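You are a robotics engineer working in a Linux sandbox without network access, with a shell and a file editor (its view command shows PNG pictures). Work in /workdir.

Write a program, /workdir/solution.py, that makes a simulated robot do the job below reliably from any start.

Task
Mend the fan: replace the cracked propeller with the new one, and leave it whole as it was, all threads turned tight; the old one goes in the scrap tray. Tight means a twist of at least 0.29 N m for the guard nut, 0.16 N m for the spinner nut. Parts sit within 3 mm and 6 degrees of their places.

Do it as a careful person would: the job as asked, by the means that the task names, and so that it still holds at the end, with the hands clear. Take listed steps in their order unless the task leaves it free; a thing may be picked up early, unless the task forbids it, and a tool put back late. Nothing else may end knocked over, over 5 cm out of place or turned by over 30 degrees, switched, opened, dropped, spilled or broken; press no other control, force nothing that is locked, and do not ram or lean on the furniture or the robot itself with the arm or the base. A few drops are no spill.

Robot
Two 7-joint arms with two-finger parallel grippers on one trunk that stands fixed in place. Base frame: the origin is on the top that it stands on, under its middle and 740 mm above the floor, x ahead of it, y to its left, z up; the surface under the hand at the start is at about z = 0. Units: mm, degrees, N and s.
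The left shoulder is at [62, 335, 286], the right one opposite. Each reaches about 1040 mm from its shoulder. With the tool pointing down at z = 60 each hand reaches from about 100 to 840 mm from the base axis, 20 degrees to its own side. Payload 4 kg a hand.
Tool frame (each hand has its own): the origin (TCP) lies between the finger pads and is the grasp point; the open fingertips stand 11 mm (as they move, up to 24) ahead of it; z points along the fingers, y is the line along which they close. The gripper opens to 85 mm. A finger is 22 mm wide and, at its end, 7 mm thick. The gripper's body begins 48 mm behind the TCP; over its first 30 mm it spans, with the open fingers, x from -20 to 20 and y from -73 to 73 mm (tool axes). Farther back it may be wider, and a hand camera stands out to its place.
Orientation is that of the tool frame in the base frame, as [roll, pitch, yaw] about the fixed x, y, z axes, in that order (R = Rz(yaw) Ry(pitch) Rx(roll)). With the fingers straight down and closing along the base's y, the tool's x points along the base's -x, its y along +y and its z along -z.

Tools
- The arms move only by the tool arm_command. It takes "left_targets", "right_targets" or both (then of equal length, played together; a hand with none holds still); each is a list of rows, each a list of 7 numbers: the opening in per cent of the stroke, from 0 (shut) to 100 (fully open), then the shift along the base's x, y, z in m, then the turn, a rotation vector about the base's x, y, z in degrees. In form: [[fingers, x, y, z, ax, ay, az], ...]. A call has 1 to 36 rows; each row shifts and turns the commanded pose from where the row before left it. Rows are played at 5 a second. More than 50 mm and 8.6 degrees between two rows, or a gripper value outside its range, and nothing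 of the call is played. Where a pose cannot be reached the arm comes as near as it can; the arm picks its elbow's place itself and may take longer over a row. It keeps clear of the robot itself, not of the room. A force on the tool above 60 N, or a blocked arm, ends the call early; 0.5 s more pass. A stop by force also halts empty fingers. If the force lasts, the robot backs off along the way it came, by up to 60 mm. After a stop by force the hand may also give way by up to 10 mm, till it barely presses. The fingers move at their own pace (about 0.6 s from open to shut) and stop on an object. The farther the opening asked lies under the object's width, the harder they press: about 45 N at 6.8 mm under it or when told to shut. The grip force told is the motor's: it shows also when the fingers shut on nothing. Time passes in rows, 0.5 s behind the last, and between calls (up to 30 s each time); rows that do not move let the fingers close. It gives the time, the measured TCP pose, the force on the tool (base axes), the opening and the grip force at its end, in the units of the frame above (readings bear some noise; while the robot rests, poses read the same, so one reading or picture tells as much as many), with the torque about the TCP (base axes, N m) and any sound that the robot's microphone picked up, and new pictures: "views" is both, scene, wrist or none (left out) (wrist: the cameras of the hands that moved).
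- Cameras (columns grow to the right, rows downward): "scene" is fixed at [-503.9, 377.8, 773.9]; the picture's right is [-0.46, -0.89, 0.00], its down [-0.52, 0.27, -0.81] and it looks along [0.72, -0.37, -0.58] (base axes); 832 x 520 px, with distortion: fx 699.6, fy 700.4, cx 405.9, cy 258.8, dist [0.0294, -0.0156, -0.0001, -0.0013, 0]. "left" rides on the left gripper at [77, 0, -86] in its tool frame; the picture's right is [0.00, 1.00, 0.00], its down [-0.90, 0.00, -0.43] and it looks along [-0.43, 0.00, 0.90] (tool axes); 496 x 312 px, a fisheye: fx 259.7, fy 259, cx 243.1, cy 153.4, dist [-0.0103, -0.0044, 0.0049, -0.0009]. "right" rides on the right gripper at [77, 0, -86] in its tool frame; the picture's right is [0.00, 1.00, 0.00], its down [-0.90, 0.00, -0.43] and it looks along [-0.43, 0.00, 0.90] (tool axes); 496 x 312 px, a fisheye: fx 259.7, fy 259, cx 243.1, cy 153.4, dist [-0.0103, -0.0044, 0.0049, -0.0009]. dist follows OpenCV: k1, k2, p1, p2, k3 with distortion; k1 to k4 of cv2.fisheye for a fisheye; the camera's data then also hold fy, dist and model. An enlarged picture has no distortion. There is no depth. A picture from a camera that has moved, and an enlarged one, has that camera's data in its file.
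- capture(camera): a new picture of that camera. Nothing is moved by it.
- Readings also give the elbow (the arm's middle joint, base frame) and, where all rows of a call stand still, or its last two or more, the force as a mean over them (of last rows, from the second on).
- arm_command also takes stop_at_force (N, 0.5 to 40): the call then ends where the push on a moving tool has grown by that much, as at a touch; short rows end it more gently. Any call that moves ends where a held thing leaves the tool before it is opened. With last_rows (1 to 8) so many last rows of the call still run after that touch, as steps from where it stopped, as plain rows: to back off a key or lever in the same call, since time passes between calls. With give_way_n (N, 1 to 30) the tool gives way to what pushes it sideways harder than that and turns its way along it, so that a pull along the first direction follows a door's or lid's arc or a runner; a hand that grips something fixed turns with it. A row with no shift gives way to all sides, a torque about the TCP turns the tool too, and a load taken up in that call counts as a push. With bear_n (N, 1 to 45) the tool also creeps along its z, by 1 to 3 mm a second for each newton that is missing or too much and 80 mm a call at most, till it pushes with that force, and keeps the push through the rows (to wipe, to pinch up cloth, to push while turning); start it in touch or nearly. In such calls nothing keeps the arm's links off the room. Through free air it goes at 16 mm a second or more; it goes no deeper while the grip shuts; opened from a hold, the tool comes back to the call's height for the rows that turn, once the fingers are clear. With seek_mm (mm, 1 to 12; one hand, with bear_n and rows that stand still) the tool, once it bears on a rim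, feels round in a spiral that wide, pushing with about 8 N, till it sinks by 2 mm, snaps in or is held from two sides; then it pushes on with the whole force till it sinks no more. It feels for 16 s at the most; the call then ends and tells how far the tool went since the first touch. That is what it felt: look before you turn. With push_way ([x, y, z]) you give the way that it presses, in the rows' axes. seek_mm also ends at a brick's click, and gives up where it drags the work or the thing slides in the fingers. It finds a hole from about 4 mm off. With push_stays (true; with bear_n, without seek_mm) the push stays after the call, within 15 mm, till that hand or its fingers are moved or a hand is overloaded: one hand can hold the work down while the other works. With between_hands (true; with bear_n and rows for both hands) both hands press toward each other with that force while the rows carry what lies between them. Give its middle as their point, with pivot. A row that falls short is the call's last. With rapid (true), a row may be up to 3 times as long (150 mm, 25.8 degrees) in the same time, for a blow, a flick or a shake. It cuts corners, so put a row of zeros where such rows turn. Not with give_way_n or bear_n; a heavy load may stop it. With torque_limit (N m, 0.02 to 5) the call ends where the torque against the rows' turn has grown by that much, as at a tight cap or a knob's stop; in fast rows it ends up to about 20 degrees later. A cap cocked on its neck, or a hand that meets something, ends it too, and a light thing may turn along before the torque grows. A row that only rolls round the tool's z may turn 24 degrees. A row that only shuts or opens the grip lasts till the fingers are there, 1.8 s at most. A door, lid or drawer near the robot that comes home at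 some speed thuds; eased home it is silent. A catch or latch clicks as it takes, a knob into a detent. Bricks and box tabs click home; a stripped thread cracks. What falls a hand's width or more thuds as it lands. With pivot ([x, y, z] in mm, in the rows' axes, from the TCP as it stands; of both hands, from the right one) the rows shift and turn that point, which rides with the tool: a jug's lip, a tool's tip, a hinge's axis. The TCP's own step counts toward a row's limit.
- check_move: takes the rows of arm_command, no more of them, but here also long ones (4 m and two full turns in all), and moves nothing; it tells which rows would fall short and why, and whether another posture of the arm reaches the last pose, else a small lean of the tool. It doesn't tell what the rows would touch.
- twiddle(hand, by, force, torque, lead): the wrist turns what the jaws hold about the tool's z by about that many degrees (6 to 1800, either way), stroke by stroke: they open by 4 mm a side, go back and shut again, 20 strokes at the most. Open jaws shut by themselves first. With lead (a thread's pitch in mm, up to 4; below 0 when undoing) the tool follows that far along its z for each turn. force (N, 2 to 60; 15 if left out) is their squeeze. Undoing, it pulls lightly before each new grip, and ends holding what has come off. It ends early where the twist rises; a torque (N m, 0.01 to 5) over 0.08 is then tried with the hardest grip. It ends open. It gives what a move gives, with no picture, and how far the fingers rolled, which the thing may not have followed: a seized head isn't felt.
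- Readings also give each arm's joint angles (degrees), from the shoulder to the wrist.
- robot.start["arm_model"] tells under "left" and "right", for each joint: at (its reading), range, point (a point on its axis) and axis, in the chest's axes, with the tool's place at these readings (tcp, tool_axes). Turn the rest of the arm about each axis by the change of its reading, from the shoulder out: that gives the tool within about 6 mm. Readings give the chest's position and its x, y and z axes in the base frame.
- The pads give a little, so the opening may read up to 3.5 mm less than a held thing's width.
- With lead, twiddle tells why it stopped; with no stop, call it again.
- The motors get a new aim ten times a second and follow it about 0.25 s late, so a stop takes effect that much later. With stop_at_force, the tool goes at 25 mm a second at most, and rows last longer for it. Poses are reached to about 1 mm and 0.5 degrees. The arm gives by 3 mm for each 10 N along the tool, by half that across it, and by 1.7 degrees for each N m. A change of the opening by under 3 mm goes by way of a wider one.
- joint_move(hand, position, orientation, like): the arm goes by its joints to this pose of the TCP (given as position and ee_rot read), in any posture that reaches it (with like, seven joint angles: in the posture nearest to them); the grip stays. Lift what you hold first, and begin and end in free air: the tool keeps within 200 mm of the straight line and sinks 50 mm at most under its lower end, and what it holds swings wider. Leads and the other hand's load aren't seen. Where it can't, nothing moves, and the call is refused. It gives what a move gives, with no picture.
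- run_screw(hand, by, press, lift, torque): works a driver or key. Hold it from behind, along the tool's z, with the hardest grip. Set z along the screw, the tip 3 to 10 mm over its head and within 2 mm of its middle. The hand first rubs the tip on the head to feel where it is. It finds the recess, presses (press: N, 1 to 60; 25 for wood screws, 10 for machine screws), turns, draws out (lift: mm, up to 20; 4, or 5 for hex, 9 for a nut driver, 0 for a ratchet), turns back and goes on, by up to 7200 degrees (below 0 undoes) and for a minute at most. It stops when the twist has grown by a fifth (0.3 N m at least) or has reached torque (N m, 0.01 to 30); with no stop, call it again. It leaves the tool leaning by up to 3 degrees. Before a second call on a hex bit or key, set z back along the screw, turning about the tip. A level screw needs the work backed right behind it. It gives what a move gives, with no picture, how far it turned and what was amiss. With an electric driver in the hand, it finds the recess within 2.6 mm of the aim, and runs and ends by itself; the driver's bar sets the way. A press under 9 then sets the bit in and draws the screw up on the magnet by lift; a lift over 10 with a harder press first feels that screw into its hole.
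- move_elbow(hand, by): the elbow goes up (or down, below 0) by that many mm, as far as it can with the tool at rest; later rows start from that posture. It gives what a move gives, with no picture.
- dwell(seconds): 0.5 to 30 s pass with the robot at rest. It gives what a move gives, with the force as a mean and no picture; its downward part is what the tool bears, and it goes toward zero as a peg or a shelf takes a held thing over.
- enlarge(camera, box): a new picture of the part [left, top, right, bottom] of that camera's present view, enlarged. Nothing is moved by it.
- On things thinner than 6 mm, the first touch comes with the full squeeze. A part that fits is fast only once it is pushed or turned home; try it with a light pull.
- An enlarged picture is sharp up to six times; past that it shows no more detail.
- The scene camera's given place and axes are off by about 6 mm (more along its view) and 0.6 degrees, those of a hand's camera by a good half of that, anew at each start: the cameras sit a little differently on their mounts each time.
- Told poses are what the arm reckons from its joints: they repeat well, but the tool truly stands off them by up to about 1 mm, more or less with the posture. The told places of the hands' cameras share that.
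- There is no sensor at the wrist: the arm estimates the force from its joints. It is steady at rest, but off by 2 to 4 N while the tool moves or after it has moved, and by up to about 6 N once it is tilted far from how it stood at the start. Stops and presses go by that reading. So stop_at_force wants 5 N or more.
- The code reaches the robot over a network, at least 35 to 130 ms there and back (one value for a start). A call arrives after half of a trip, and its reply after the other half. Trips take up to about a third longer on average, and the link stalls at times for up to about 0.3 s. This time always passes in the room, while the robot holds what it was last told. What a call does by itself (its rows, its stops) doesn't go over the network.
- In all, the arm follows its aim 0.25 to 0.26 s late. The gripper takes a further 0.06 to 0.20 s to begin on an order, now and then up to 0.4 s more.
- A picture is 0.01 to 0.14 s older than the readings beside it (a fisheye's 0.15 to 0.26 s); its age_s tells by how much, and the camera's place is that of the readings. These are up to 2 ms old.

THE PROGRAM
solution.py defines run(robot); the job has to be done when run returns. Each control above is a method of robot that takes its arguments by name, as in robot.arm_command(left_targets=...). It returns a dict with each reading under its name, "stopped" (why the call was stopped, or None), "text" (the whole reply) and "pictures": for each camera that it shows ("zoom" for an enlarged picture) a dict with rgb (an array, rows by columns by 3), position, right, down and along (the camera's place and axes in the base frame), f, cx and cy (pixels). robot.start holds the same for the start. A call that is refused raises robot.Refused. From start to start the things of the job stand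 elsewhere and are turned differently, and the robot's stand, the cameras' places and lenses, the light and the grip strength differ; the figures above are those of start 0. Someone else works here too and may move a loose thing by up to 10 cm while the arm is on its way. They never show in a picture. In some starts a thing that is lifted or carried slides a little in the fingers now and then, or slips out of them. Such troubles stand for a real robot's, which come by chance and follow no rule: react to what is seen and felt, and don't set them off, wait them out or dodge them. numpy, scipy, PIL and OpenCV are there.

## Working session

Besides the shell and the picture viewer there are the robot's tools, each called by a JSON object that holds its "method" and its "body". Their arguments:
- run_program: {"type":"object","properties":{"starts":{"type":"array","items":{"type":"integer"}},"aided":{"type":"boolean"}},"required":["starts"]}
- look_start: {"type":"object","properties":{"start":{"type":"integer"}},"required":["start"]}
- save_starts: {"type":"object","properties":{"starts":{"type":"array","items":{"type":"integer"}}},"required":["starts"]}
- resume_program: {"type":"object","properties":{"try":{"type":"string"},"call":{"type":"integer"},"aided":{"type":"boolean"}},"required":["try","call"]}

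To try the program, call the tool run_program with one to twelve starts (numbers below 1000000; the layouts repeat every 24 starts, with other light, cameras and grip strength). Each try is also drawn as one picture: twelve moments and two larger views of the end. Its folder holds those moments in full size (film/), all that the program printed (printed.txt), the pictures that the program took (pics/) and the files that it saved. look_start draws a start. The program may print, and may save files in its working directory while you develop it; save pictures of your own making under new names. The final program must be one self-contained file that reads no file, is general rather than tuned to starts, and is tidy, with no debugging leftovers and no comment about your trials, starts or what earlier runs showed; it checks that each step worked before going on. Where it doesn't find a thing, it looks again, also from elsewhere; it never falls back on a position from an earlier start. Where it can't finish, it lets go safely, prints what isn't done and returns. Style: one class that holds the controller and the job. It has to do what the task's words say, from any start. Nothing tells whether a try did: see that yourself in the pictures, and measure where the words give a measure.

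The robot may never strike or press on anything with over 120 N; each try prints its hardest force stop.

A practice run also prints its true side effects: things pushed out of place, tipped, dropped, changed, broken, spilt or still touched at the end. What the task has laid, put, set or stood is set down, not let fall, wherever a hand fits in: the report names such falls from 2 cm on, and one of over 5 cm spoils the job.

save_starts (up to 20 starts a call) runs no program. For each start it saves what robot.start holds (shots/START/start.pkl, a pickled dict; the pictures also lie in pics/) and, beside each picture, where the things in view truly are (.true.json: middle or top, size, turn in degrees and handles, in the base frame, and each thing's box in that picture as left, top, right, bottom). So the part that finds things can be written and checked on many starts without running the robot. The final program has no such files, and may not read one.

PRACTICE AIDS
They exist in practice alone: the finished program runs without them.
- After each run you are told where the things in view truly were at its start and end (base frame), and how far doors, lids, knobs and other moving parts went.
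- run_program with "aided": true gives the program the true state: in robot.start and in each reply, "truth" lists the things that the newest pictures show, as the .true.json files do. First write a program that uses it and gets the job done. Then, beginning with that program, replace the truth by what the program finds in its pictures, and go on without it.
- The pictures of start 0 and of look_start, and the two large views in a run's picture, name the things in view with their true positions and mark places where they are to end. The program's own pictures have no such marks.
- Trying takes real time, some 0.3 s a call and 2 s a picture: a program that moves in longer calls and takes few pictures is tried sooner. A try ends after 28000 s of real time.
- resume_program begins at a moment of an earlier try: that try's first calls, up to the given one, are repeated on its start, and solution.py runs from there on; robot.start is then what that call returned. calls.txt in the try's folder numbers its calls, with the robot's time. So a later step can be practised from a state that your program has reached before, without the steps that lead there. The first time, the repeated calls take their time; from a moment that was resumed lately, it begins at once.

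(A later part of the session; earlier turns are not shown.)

View /workdir/v/sc0.png

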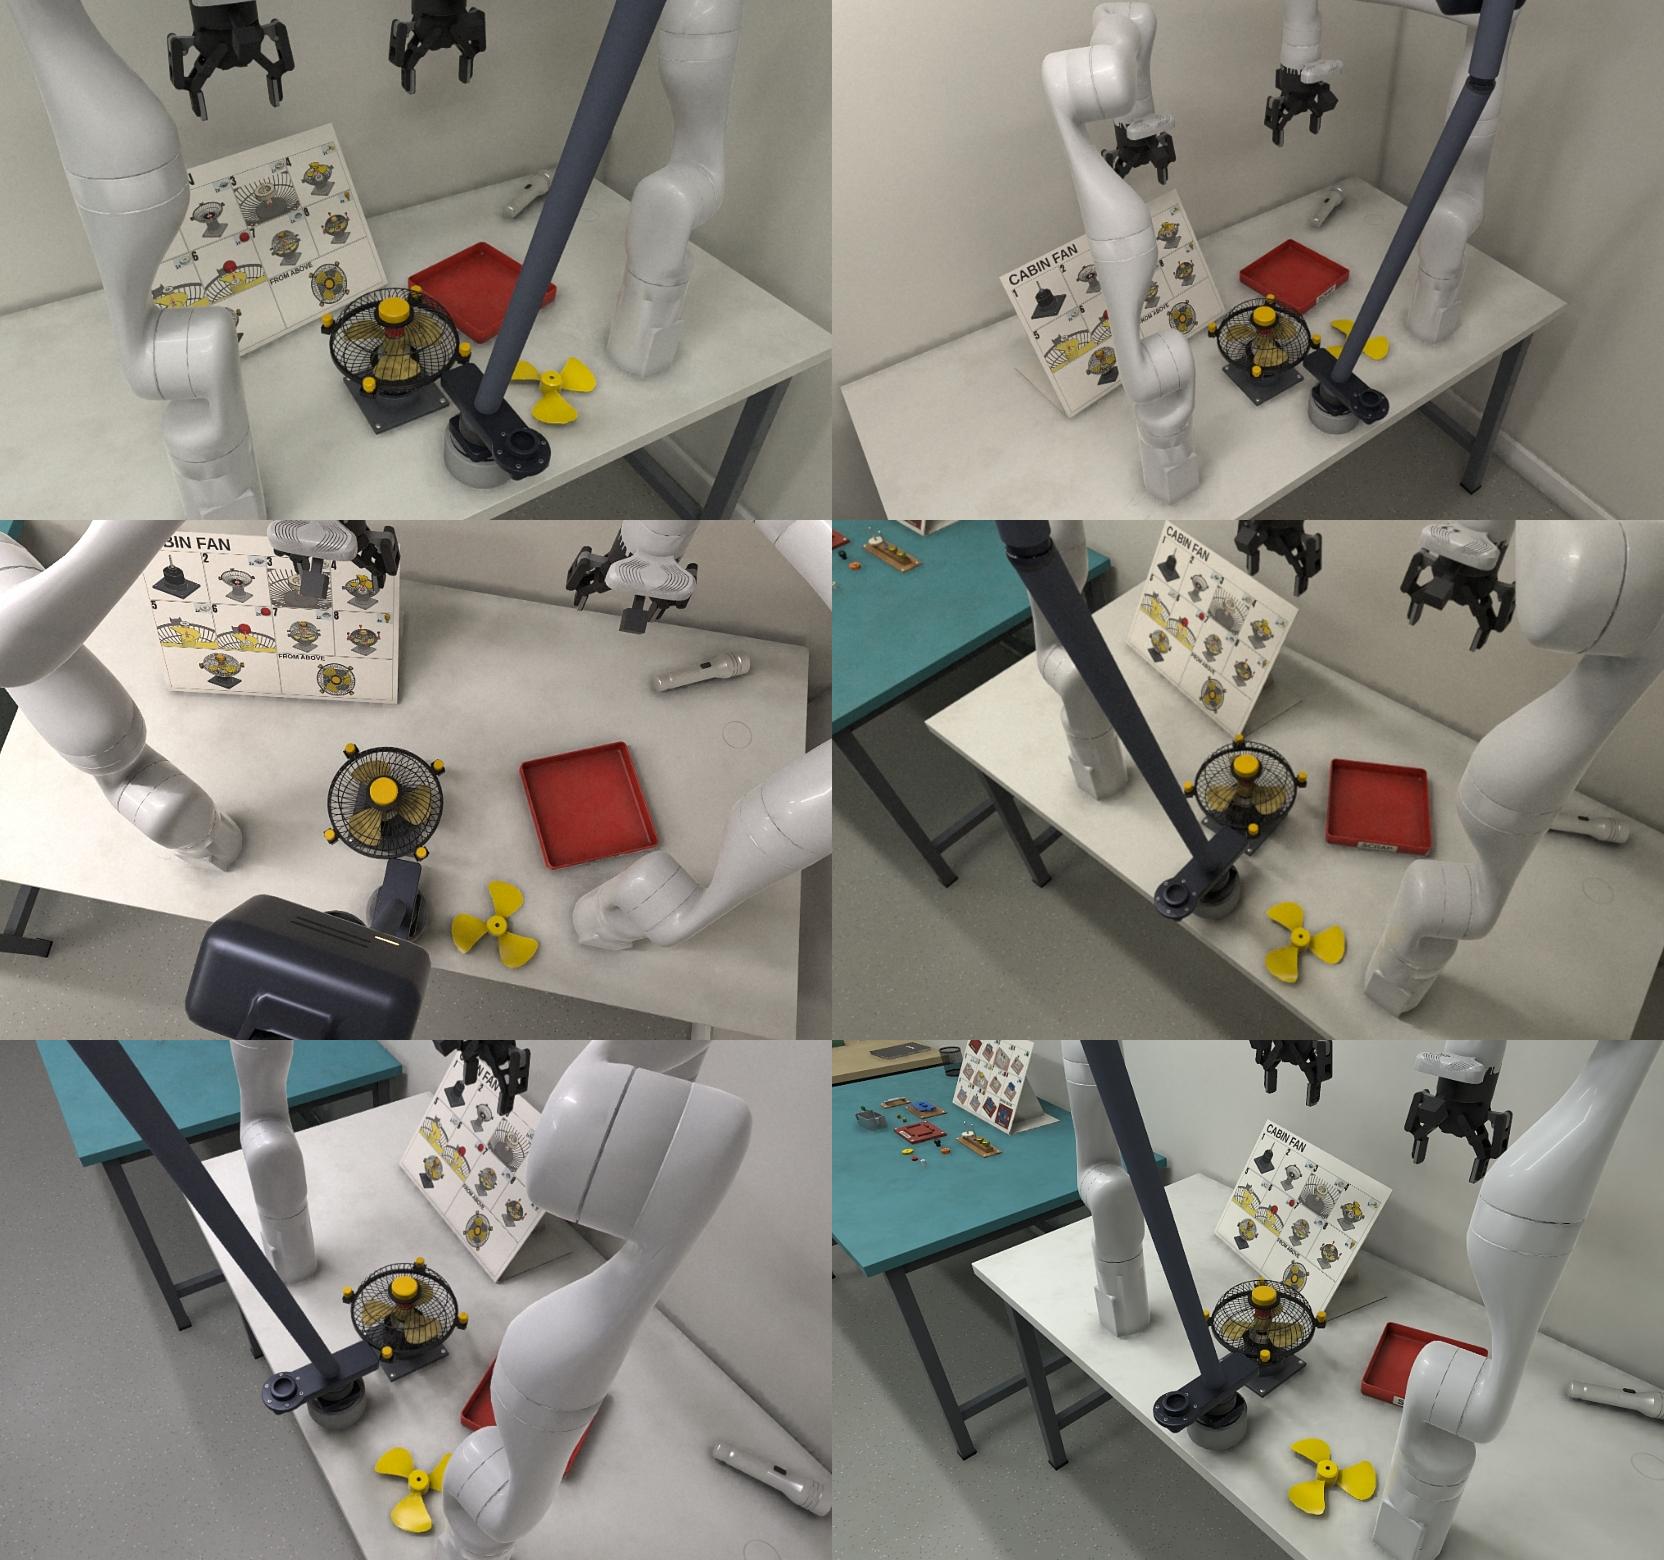

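View /workdir/v/sc1.png

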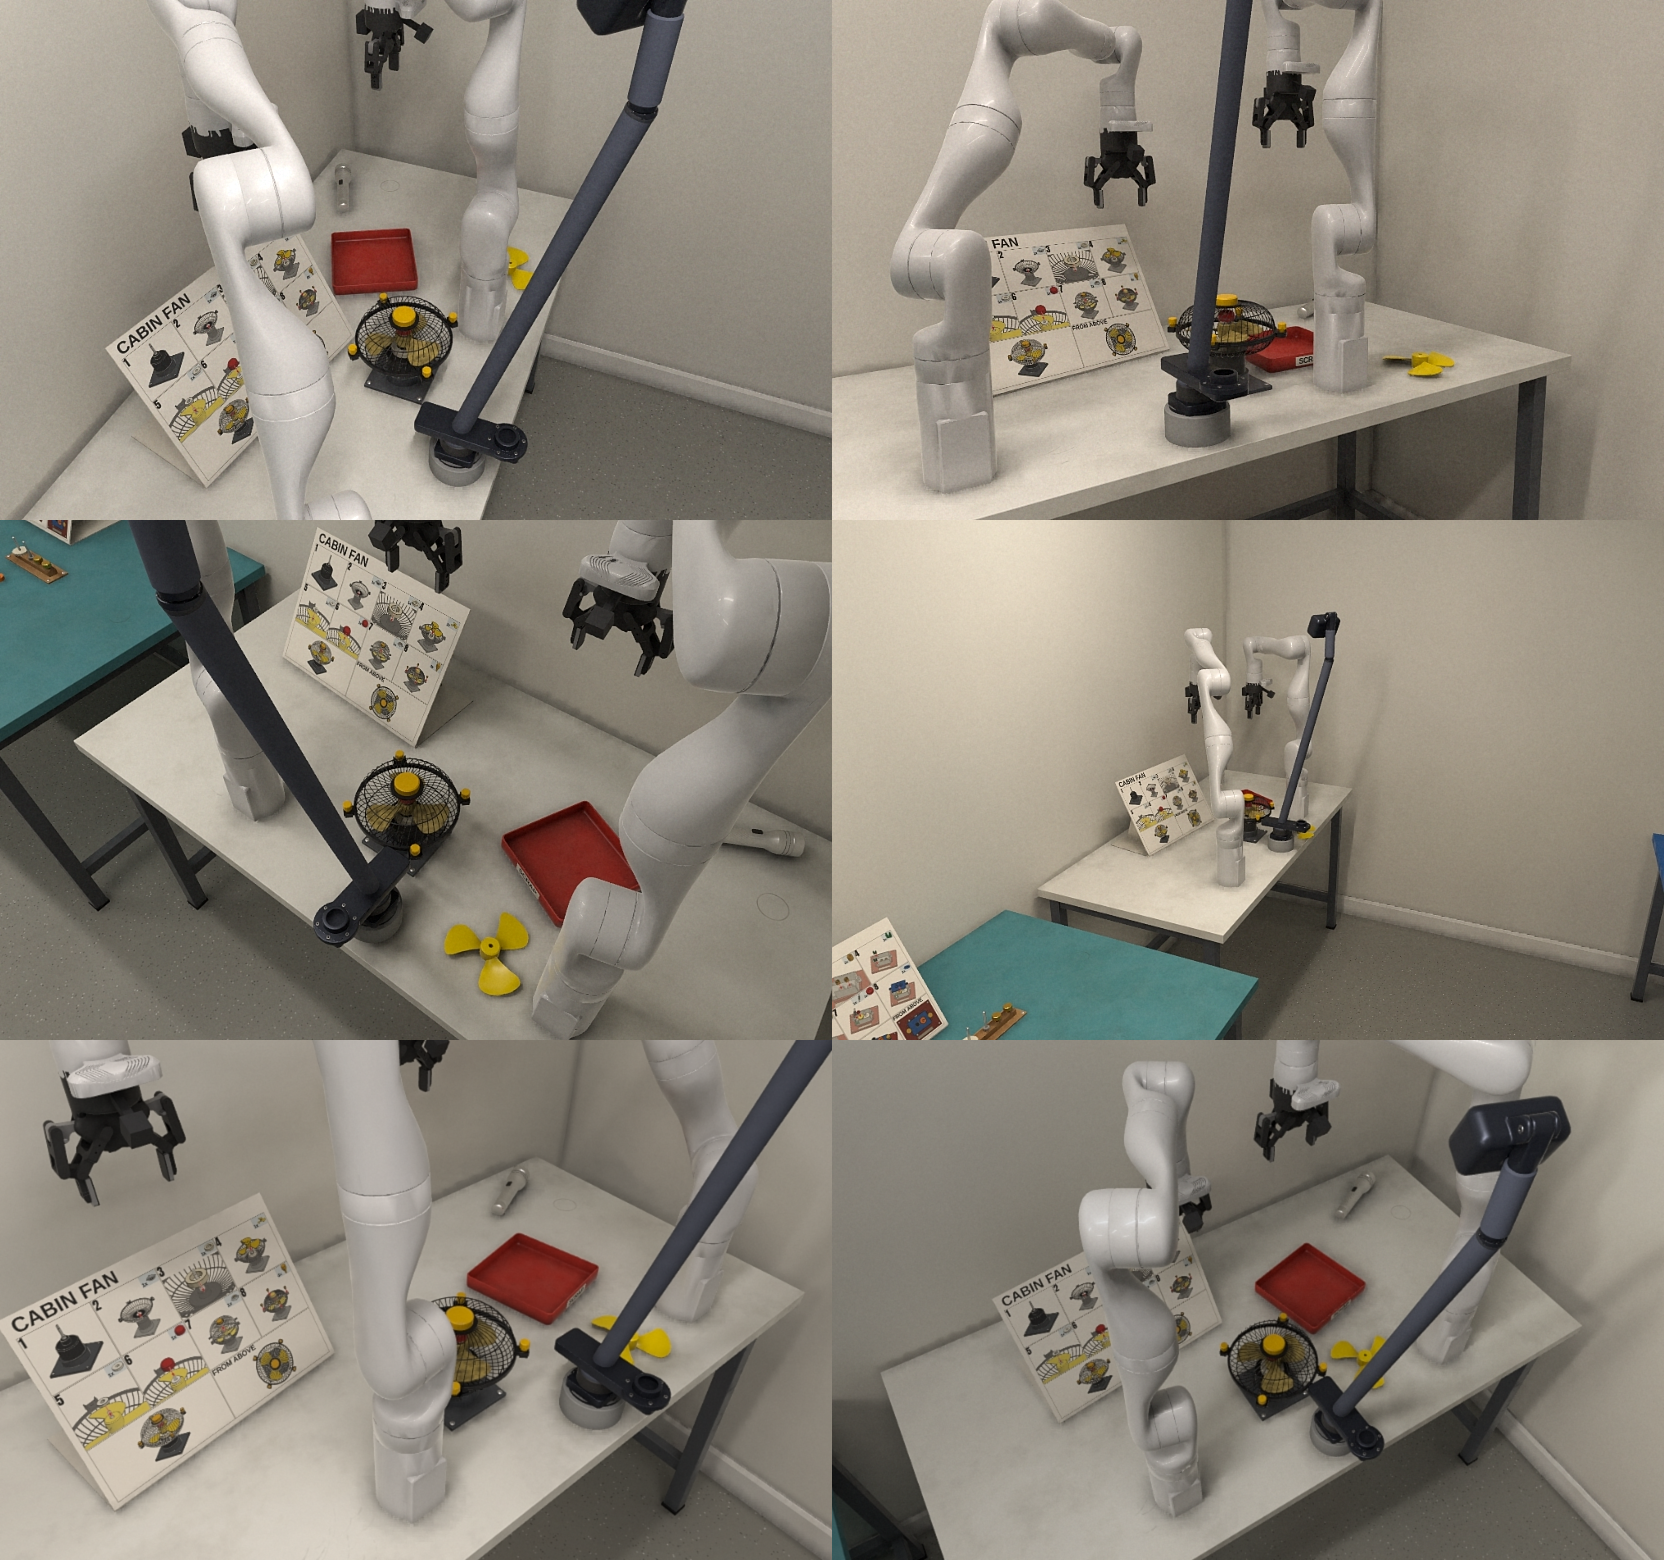

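View /workdir/v/sc2.png

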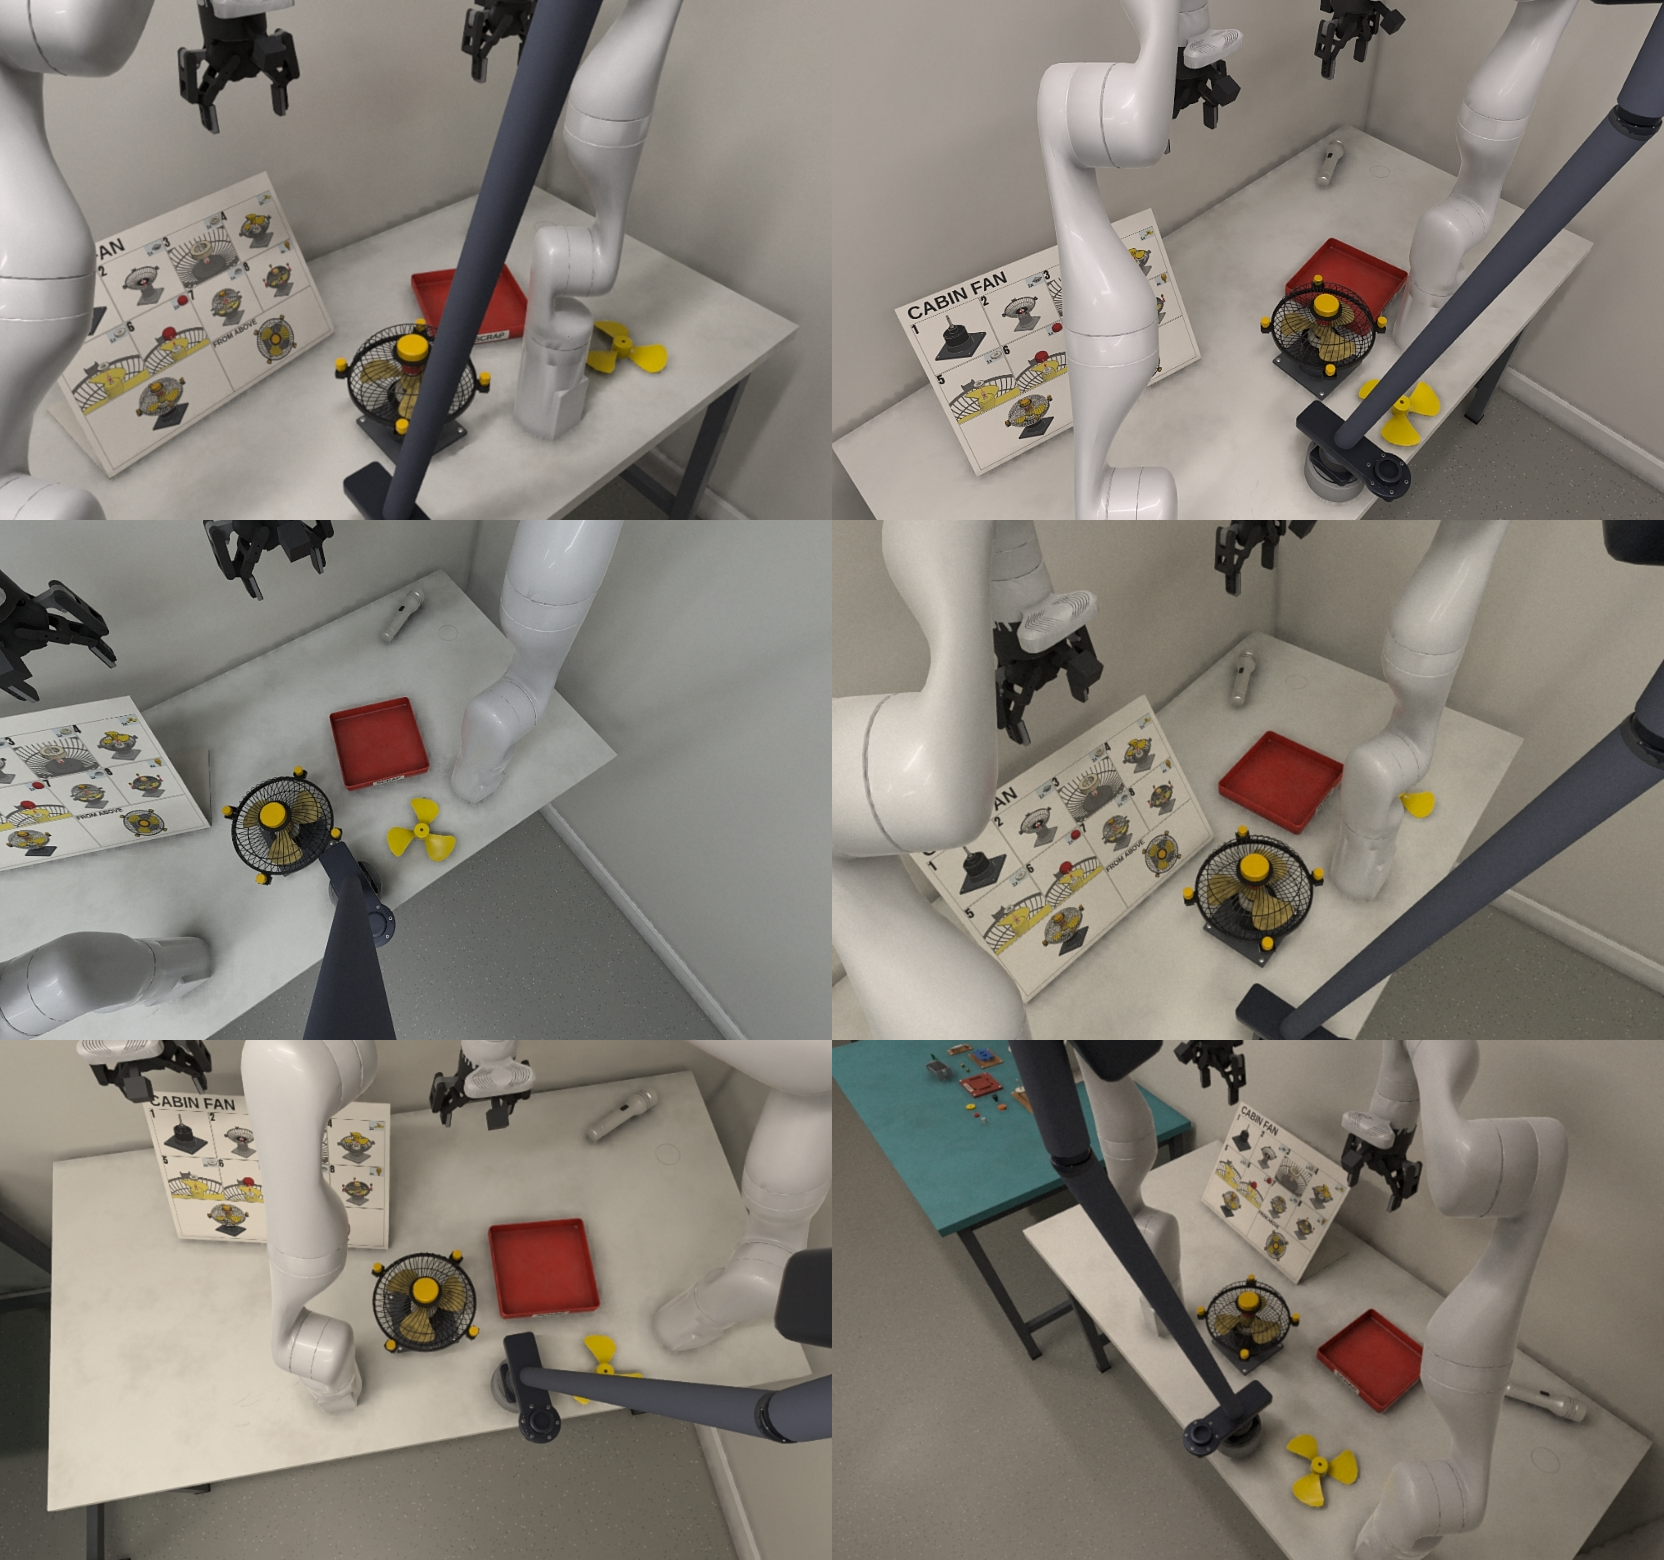

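View /workdir/v/sc3.png

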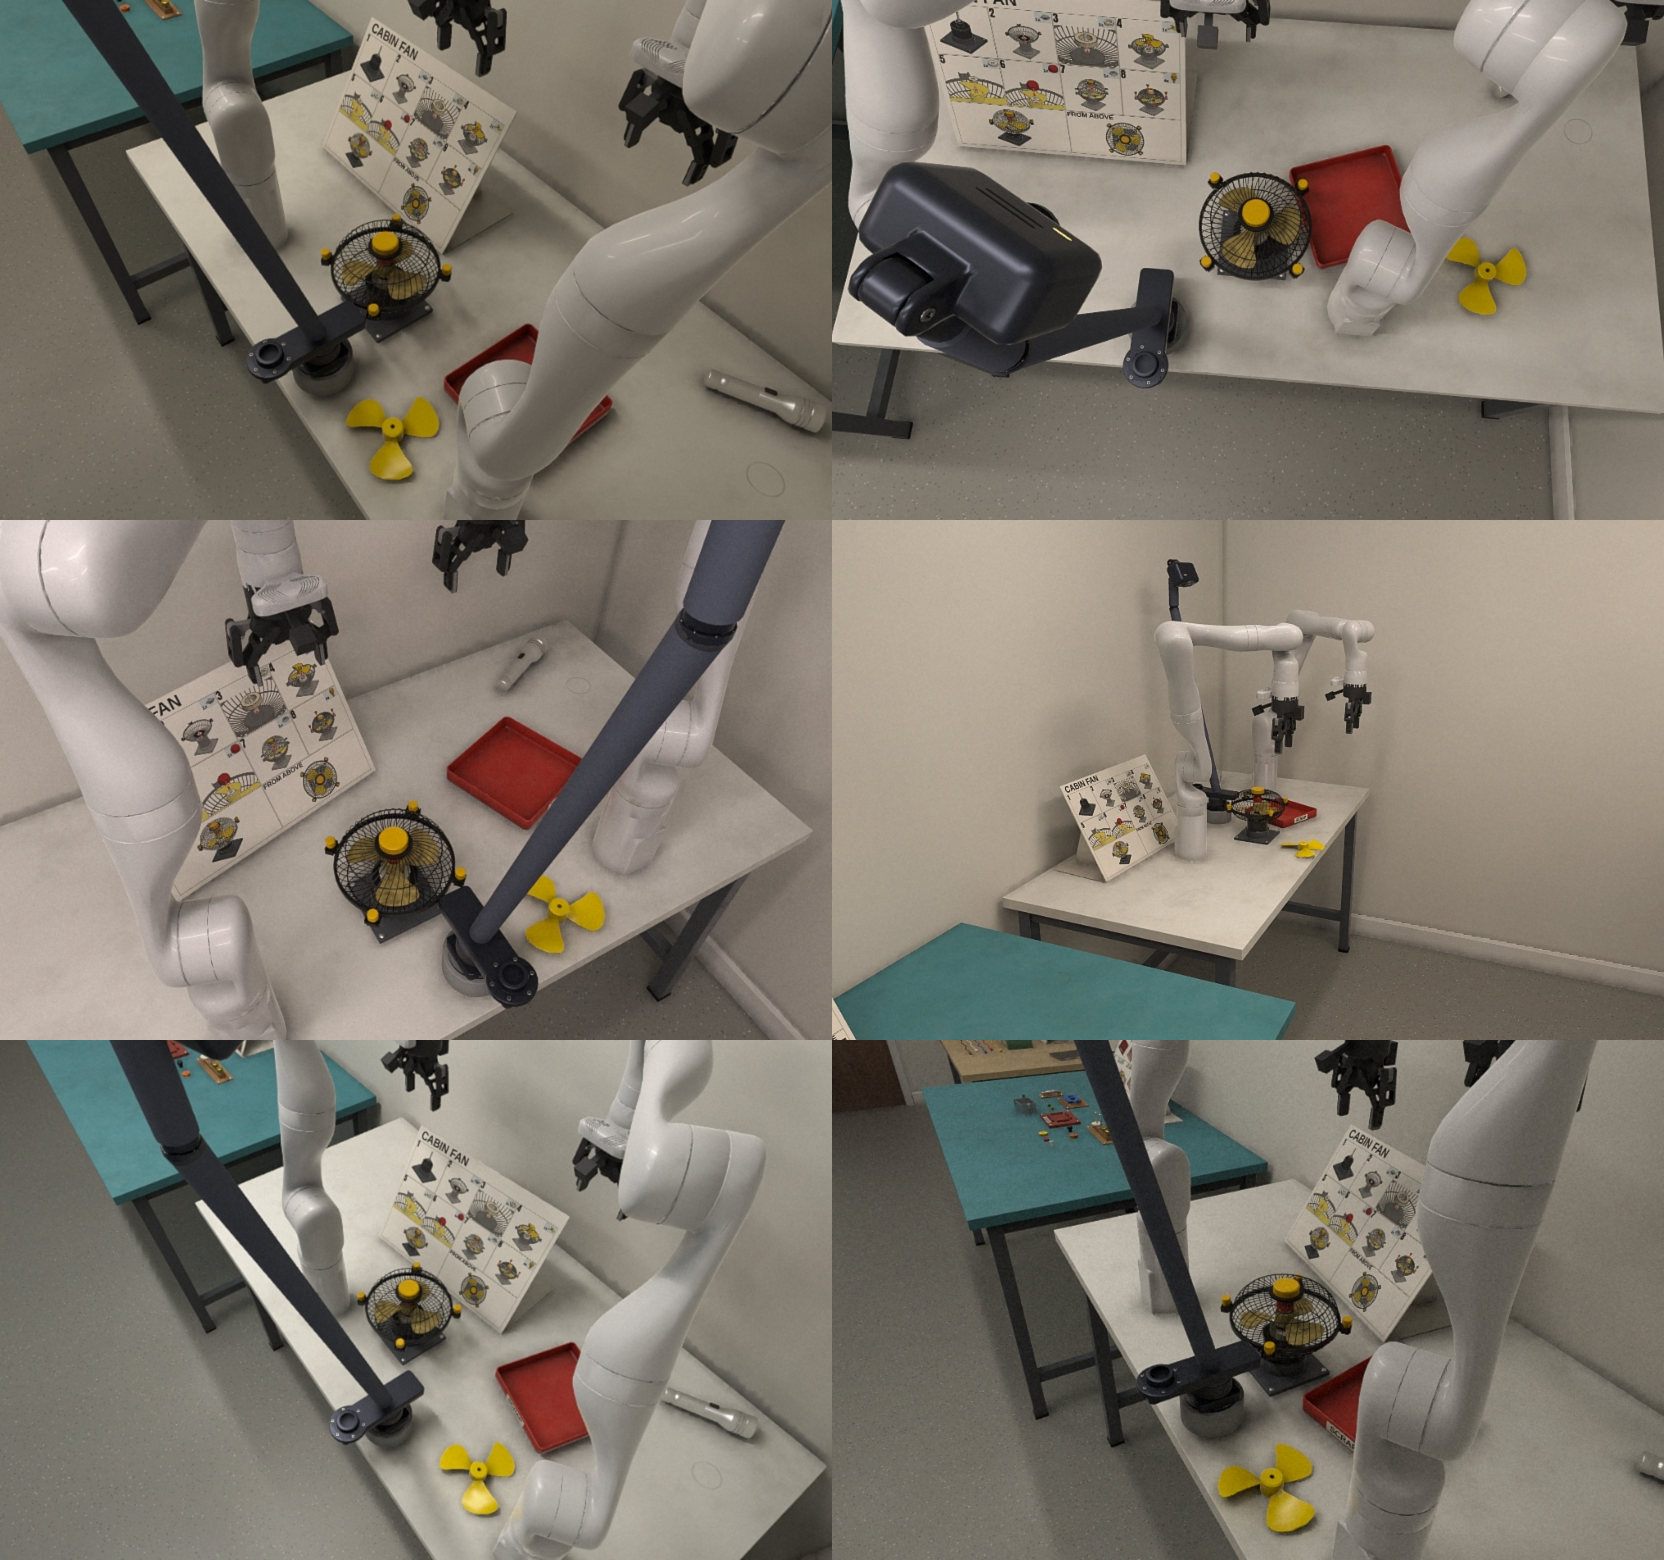

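```bash
cd /workdir; cat > solution.py <<'EOF'
import numpy as np, cv2
from scipy.spatial.transform import Rotation as Rot
def run(robot):
    r=robot.enlarge(camera='scene',box=[0,130,350,470]); print(r['text']); print({k:(v if k!='rgb' else v.shape) for k,v in r['pictures']['zoom'].items()})
    for b in ([0,200,160,340],[130,160,290,290],[30,300,190,420],[150,250,320,400],[100,360,220,460]):
        r=robot.enlarge(camera='scene',box=b)
    r=robot.enlarge(camera='scene',box=[400,230,560,400])
    print(dir(robot))
EOF
```

```text
(no output)
```

{"method": "run_program", "body": {"starts": [10], "aided": true}}

```text
start 10: the program ran to its end; ended at 0 s after 7 calls; force stops 0; side effects: none; picture: runs/003_start10/film.png
truly, at the start (base frame, mm): lower wire guard middle [160.0, 150.0, 90.0], turned -90.0 degrees; new propeller middle [54.0, -158.0, 13.0], turned 100.0 degrees; domed wire guard middle [160.0, 150.0, 137.0], turned -90.0 degrees; guard nut middle [160.0, 150.0, 79.0], turned -90.0 degrees; spinner nut middle [160.0, 150.0, 135.0], turned -90.0 degrees; rim pin middle [232.0, 78.0, 111.0], turned -90.0 degrees; rim pin middle [232.0, 222.0, 111.0], turned -90.0 degrees; rim pin middle [88.0, 222.0, 111.0], turned -90.0 degrees; rim pin middle [88.0, 78.0, 111.0], turned -90.0 degrees; cracked propeller middle [157.0, 145.0, 107.0], turned -90.0 degrees; scrap top [281.0, -162.0, 4.0], turned -78.0 degrees; leaflet middle [417.0, 476.0, 133.0], turned -81.0 degrees
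truly, at the end (base frame, mm): lower wire guard middle [160.0, 150.0, 90.0], turned -90.0 degrees; new propeller middle [54.0, -158.0, 13.0], turned 100.0 degrees; thrust washer middle [160.0, 150.0, 123.0], turned -90.0 degrees; domed wire guard middle [160.0, 150.0, 137.0], turned -90.0 degrees; guard nut middle [160.0, 150.0, 79.0], turned -90.0 degrees; spinner nut middle [160.0, 150.0, 135.0], turned -90.0 degrees; rim pin middle [232.0, 78.0, 111.0], turned -90.0 degrees; rim pin middle [232.0, 222.0, 111.0], turned -90.0 degrees; rim pin middle [88.0, 222.0, 111.0], turned -90.0 degrees; rim pin middle [88.0, 78.0, 111.0], turned -90.0 degrees; cracked propeller middle [157.0, 145.0, 107.0], turned -90.0 degrees; scrap top [281.0, -162.0, 4.0], turned -78.0 degrees; leaflet middle [417.0, 476.0, 133.0], turned -81.0 degrees
1.53 times; it has an f, cx and cy of its own
{'position': array([-401.5,  711.4,  856.1]), 'right': array([-0.6213, -0.7836,  0.    ]), 'down': array([-0.5007,  0.397 , -0.7692]), 'along': array([ 0.6027, -0.4779, -0.639 ]), 'f': 1070.2, 'cx': 650.1, 'cy': 196.5, 'age_s': 0.018, 'rgb': (518, 832, 3)}
['Refused', '__class__', '__delattr__', '__dict__', '__dir__', '__doc__', '__eq__', '__firstlineno__', '__format__', '__ge__', '__getattr__', '__getattribute__', '__getstate__', '__gt__', '__hash__', '__init__', '__init_subclass__', '__le__', '__lt__', '__module__', '__ne__', '__new__', '__reduce__', '__reduce_ex__', '__repr__', '__setattr__', '__sizeof__', '__static_attributes__', '__str__', '__subclasshook__', '__weakref__', '_answer', '_n', 'start']
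```

```bash
cd /workdir; ls -R runs/003_start10 | head -60; cat runs/003_start10/calls.txt
```

```text
runs/003_start10:
calls.txt
film
film.png
pics
printed.txt
solution.py

runs/003_start10/film:
00_0s.png
01_0s.png
02_0s.png
03_0s.png
04_0s.png
05_0s.png
06_0s.png
07_0s.png
08_0s.png
09_0s.png
10_0s.png
11_0s.png

runs/003_start10/pics:
000_left.json
000_left.png
000_right.json
000_right.png
000_scene.json
000_scene.png
001_zoom.json
001_zoom.png
002_zoom.json
002_zoom.png
003_zoom.json
003_zoom.png
004_zoom.json
004_zoom.png
005_zoom.json
005_zoom.png
006_zoom.json
006_zoom.png
007_zoom.json
007_zoom.png
1 0.1 s enlarge
2 0.1 s enlarge
3 0.2 s enlarge
4 0.3 s enlarge
5 0.3 s enlarge
6 0.4 s enlarge
7 0.5 s enlarge
```

View /workdir/runs/003_start10/pics/001_zoom.png

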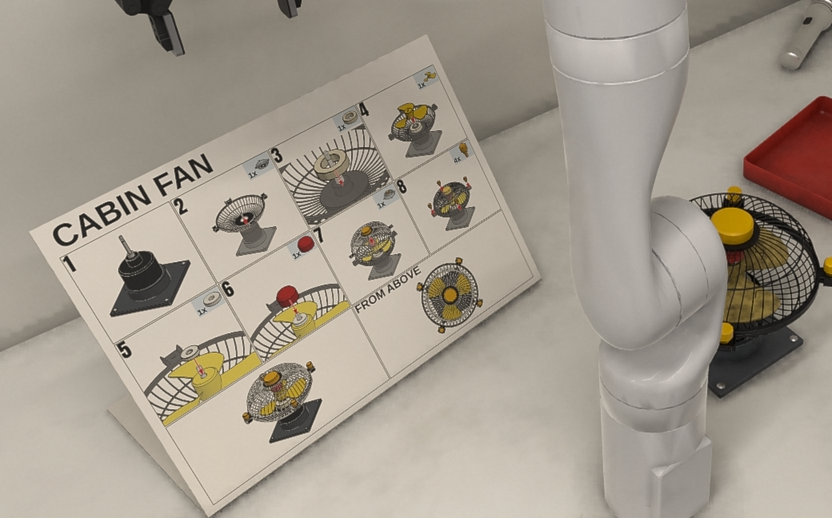

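```bash
cd /workdir; cat > mont.py <<'EOF'
import sys,cv2,numpy as np
def mont(files,out,cols=2,w=None):
    ims=[cv2.imread(f) if isinstance(f,str) else f for f in files]
    w=w or max(i.shape[1] for i in ims)
    ims=[cv2.resize(i,(w,int(i.shape[0]*w/i.shape[1])),interpolation=cv2.INTER_AREA if i.shape[1]>w else cv2.INTER_CUBIC) for i in ims]
    for i,f in zip(ims,files):
        if isinstance(f,str): cv2.putText(i,f.split('/')[-1][:-4],(4,14),0,.45,(255,0,255),1)
    h=max(i.shape[0] for i in ims)
    ims=[np.pad(i,((0,h-i.shape[0]),(0,0),(0,0))) for i in ims]
    while len(ims)%cols: ims.append(np.zeros_like(ims[0]))
    cv2.imwrite(out,np.vstack([np.hstack(ims[k:k+cols]) for k in range(0,len(ims),cols)]))
if __name__=='__main__':
    mont(sys.argv[4:],sys.argv[1],int(sys.argv[2]),int(sys.argv[3]) or None)
EOF
python3 mont.py v/a.png 2 0 runs/003_start10/pics/00[2-7]_zoom.png; cat runs/003_start10/pics/00[2-7]_zoom.json
```

```text
{"position": [-401.5, 711.4, 856.1], "right": [-0.6213, -0.7836, 0.0], "down": [-0.5007, 0.397, -0.7692], "along": [0.6027, -0.4779, -0.639], "f": 2605.5, "cx": 1582.8, "cy": 217.6, "age_s": 0.044}{"position": [-401.5, 711.4, 856.1], "right": [-0.6213, -0.7836, 0.0], "down": [-0.5007, 0.397, -0.7692], "along": [0.6027, -0.4779, -0.639], "f": 2797.8, "cx": 1195.7, "cy": 393.7, "age_s": 0.014}{"position": [-401.5, 711.4, 856.1], "right": [-0.6213, -0.7836, 0.0], "down": [-0.5007, 0.397, -0.7692], "along": [0.6027, -0.4779, -0.639], "f": 3035.0, "cx": 1689.6, "cy": -177.1, "age_s": 0.017}{"position": [-401.5, 711.4, 856.1], "right": [-0.6213, -0.7836, 0.0], "down": [-0.5007, 0.397, -0.7692], "along": [0.6027, -0.4779, -0.639], "f": 2426.0, "cx": 1005.9, "cy": 30.2, "age_s": 0.044}{"position": [-401.5, 711.4, 856.1], "right": [-0.6213, -0.7836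, 0.0], "down": [-0.5007, 0.397, -0.7692], "along": [0.6027, -0.4779, -0.639], "f": 3643.0, "cx": 1688.1, "cy": -523.2, "age_s": 0.037}{"position": [-401.5, 711.4, 856.1], "right": [-0.6213, -0.7836, 0.0], "down": [-0.5007, 0.397, -0.7692], "along": [0.6027, -0.4779, -0.639], "f": 2137.4, "cx": 189.7, "cy": 87.8, "age_s": 0.03}
```

View /workdir/v/a.png

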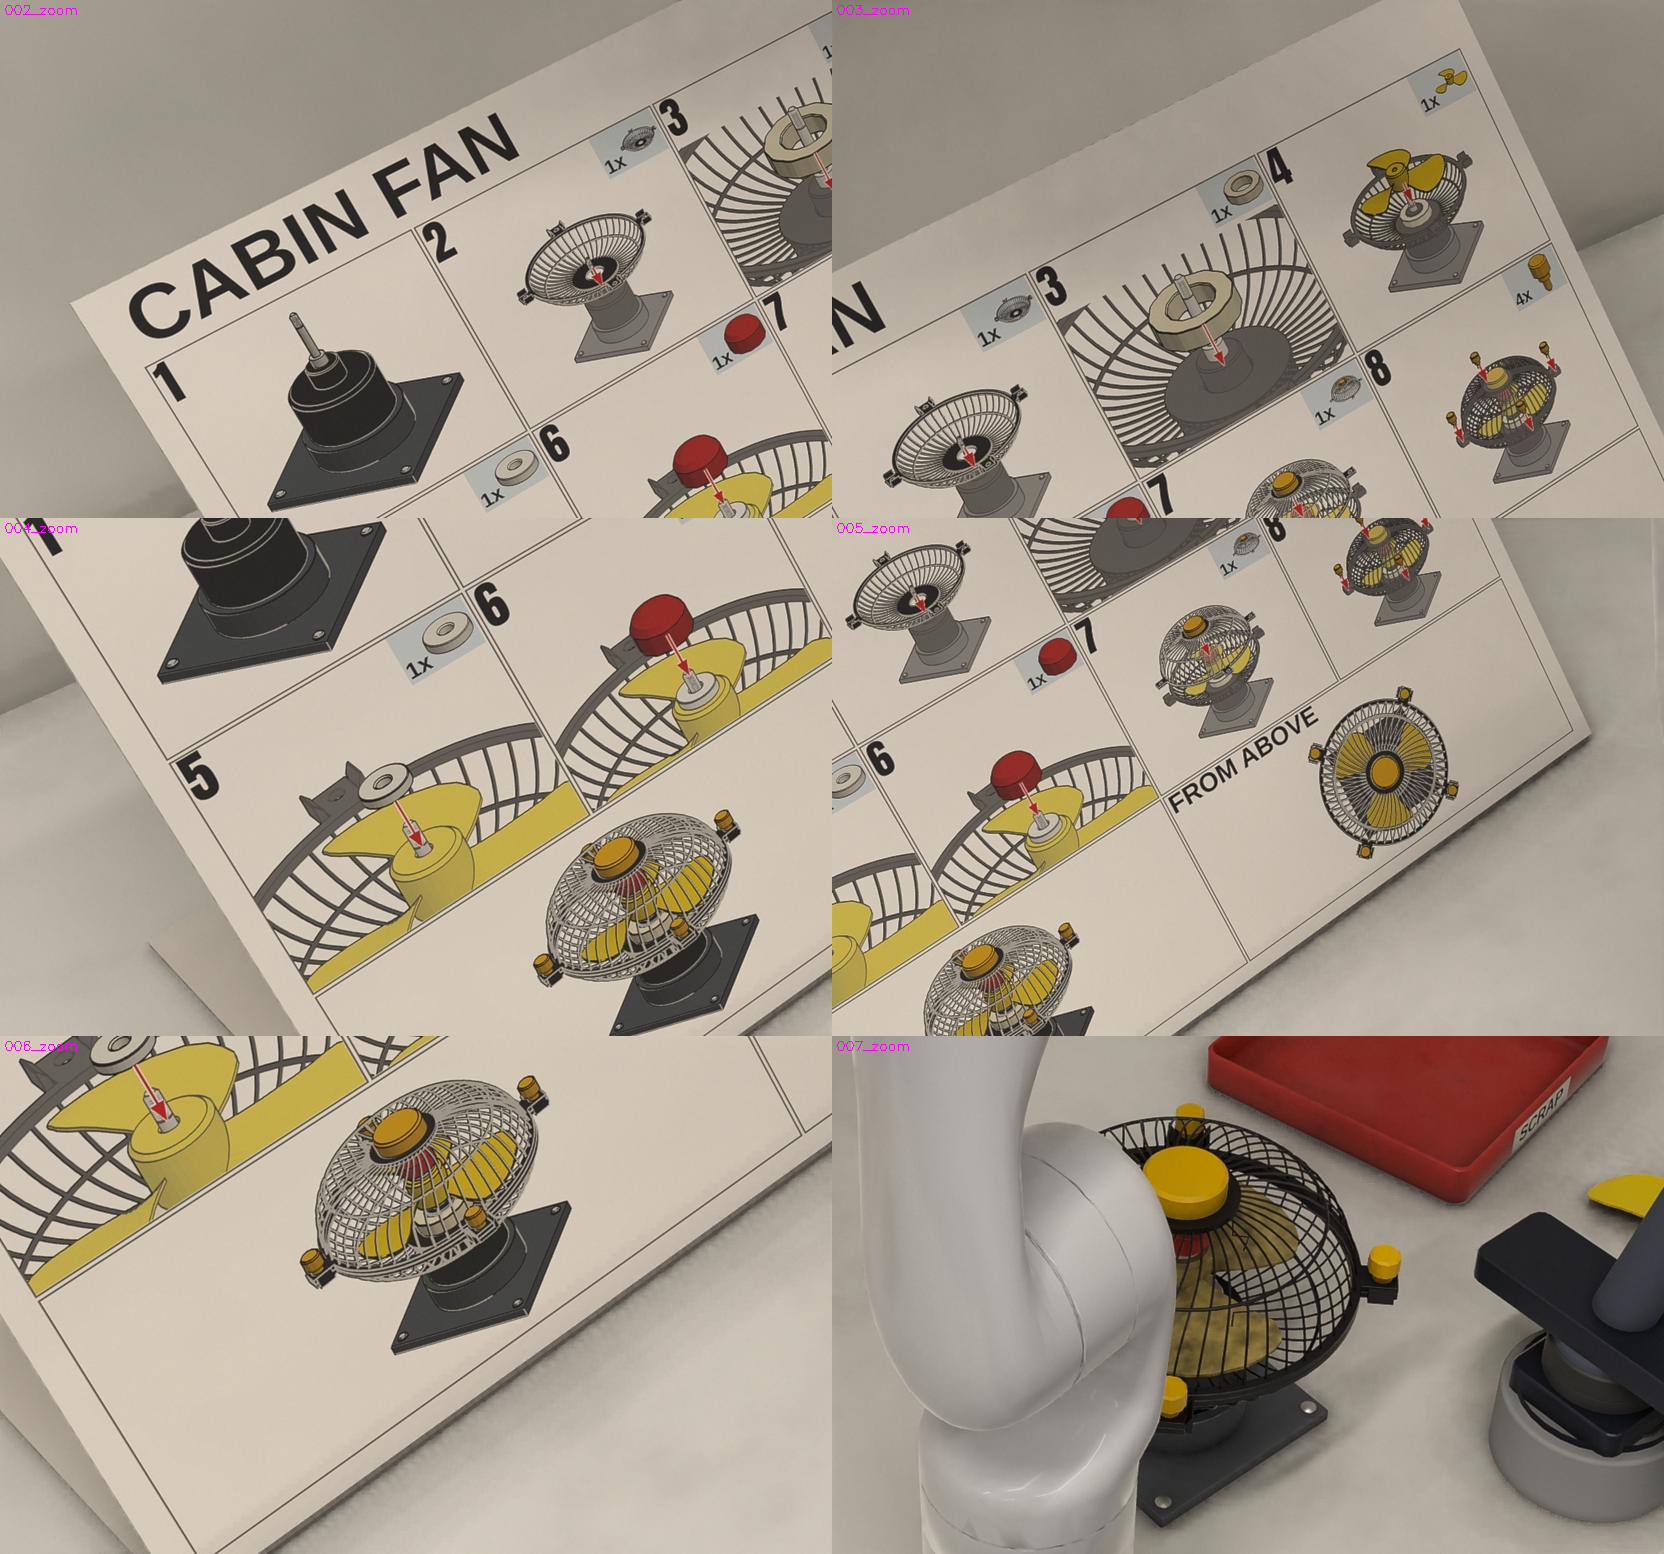

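```bash
cd /workdir; cat > devlib.py <<'EOF'
import numpy as np, cv2, pickle
from scipy.spatial.transform import Rotation as Rot
np.set_printoptions(precision=2,suppress=True,linewidth=200)
def down(yaw,tilt=0,side=0):
    """fingers down, tool x (camera side) at azimuth yaw; tilt about tool y"""
    return Rot.from_euler('z',yaw,degrees=True)*Rot.from_euler('x',180,degrees=True)*Rot.from_euler('y',tilt,degrees=True)*Rot.from_euler('x',side,degrees=True)
def project(pic,P):
    P=np.atleast_2d(np.asarray(P,float))-np.asarray(pic['position'])
    x,y,z=P@np.asarray(pic['right']),P@np.asarray(pic['down']),P@np.asarray(pic['along'])
    a,b=x/z,y/z
    m=pic.get('model')
    if m=='fisheye':
        r=np.hypot(x,y)+1e-9;t=np.arctan2(r,z);k=pic['dist'];td=t*(1+k[0]*t**2+k[1]*t**4+k[2]*t**6+k[3]*t**8)
        a,b=x/r*td,y/r*td
    elif m=='radial':
        k=pic['dist'];r2=a*a+b*b;s=1+k[0]*r2+k[1]*r2*r2+k[4]*r2**3
        a,b=a*s+2*k[2]*a*b+k[3]*(r2+2*a*a),b*s+k[2]*(r2+2*b*b)+2*k[3]*a*b
    return np.stack([pic['f']*a+pic['cx'],pic.get('fy',pic['f'])*b+pic['cy']],1)
class D:
    def __init__(s,robot):
        s.r=robot;s.last=dict(robot.start);s.g={}
        for h in('left','right'):
            s.g[h]=100 if s.last[h+'_finger_force']<3 and s.last[h+'_gripper_width']>84 else (0 if s.last[h+'_finger_force']>3 else s.last[h+'_gripper_width']/.85)
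        s.n=0;s.full={}
    def call(s,name,**k):
        r=getattr(s.r,name)(**k);s.n+=1
        s.last.update({a:b for a,b in r.items() if a.startswith(('left_','right_','time'))})
        for c,p in (r.get('pictures') or {}).items():
            if c!='zoom': s.full[c]=p
        return r
    def p(s,h): return np.array(s.last[h+'_position'],float)
    def R(s,h): return Rot.from_euler('xyz',s.last[h+'_ee_rot'],degrees=True)
    def show(s,h,r,tag=''):
        L=s.last
        extra=[l for l in r['text'].split('\n') if not l.startswith(('left_','right_','chest','time_s'))]
        print(f"[{s.n}] {tag} t={L['time_s']} {h} p={L[h+'_position']} r={L[h+'_ee_rot']} F={L[h+'_wrist_force']} T={L[h+'_wrist_torque']} w={L[h+'_gripper_width']} ff={L[h+'_finger_force']} stop={r.get('stopped')}",extra)
    def rows(s,h,p=None,R=None,g=None,step=40,turn=8,yawdir=None):
        p0,R0=s.p(h),s.R(h)
        d=np.zeros(3) if p is None else np.asarray(p,float)-p0
        rv=np.zeros(3) if R is None else (R*R0.inv()).as_rotvec(degrees=True)
        if yawdir and rv[2]*yawdir<0:
            a=np.linalg.norm(rv);rv=rv/a*(a-360)
        n=max(1,int(np.ceil(max(np.linalg.norm(d)/step,np.linalg.norm(rv)/turn))))
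        if g is not None: s.g[h]=g
        return [[float(s.g[h]),*map(float,d/n/1000),*map(float,rv/n)]]*n
    def move(s,h,p=None,R=None,g=None,step=40,turn=8,tag='move',yawdir=None,hold=0,**k):
        rows=s.rows(h,p,R,g,step,turn,yawdir)+[[float(s.g[h]),0,0,0,0,0,0]]*hold
        for i in range(0,len(rows),36):
            r=s.call('arm_command',**{h+'_targets':rows[i:i+36]},**k)
            if r['stopped']:break
        s.show(h,r,tag);return r
    def rel(s,h,d,g=None,step=40,rv=(0,0,0),turn=8,tag='rel',hold=0,**k):
        d=np.asarray(d,float);rv=np.asarray(rv,float)
        n=max(1,int(np.ceil(max(np.linalg.norm(d)/step,np.linalg.norm(rv)/turn))))
        if g is not None:s.g[h]=g
        rows=[[float(s.g[h]),*map(float,d/n/1000),*map(float,rv/n)]]*n+[[float(s.g[h]),0,0,0,0,0,0]]*hold
        for i in range(0,len(rows),36):
            r=s.call('arm_command',**{h+'_targets':rows[i:i+36]},**k)
            if r['stopped']:break
        s.show(h,r,tag);return r
    def grip(s,h,g,n=2,tag='grip'):
        s.g[h]=g
        r=s.call('arm_command',**{h+'_targets':[[float(g),0,0,0,0,0,0]]*n});s.show(h,r,tag);return r
    def jm(s,h,p,R,like=None):
        k={} if like is None else dict(like=list(map(float,like)))
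        r=s.call('joint_move',hand=h,position=list(map(float,p)),orientation=list(map(float,R.as_euler('xyz',degrees=True))),**k);s.show(h,r,'jm');print('   q',s.last[h+'_joint angles']);return r
    def cap(s,c): return s.call('capture',camera=c)['pictures'][c]
    def cam(s,h):
        p=dict(s.full.get(h) or s.r.start['pictures'][h]) if False else dict(f=259.7,fy=259.,cx=243.1,cy=153.4,dist=[0,0,0,0],model='fisheye')
        if h in s.full: p.update({k:s.full[h][k] for k in('f','fy','cx','cy','dist')})
        R=s.R(h)
        p.update(position=s.p(h)+R.apply([77,0,-86]),right=R.apply([0,1,0]),down=R.apply([-.903,0,-.429]),along=R.apply([-.429,0,.903]))
        return p
    def zoom(s,c,P,rad):
        pic=s.cam(c) if c!='scene' else s.full['scene']
        u=project(pic,P)[0];w=rad/np.linalg.norm(np.asarray(P)-pic['position'])*pic['f']
        W,H=(496,312) if c!='scene' else (832,520)
        box=[max(0,u[0]-w*1.59),max(0,u[1]-w),min(W,u[0]+w*1.59),min(H,u[1]+w)]
        r=s.call('enlarge',camera=c,box=[int(round(b)) for b in box]);print(f'[{s.n}] zoom',c,np.round(box),r['text'][-80:]);return r['pictures']['zoom']
EOF
cat > mk.sh <<'EOF'
#!/bin/bash
# builds a trial solution.py from devlib + the script on stdin
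cat devlib.py - > solution.py
EOF
chmod +x mk.sh; ./mk.sh <<'EOF'
import os
def run(robot):
    print(os.getcwd(),os.listdir('.'),os.path.exists('/workdir/devlib.py'),os.cpu_count())
    d=D(robot);h='left'
    C=np.array([160,50,0.])
    d.move(h,[250,100,330],down(180))
    d.cap(h)
    d.move(h,[200,80,250],down(90)); print(d.last['left_joint angles'])
    d.cap(h); d.zoom(h,C+[0,0,130],120)
    d.move(h,[160,50,230],down(0),yawdir=-1); print(d.last['left_joint angles'])
    d.cap(h); d.zoom(h,C+[0,0,130],120)
    d.move(h,[232,122,150],down(45)); print(d.last['left_joint angles'])
    d.cap(h); d.zoom(h,[232,122,111],30)
    d.move(h,[232,122,220],down(45))
    for pin in ([88,-22],[88,122],[232,-22],[232,122]):
        for yaw in range(-135,181,45):
            rows=d.rows(h,[pin[0],pin[1],220],down(yaw),step=1e4,turn=1e3)+[[100,0,0,-.1,0,0,0]]
            r=robot.check_move(left_targets=rows);print(pin,yaw,r['text'])
    print(r.keys())
EOF
```

```text
(no output)
```

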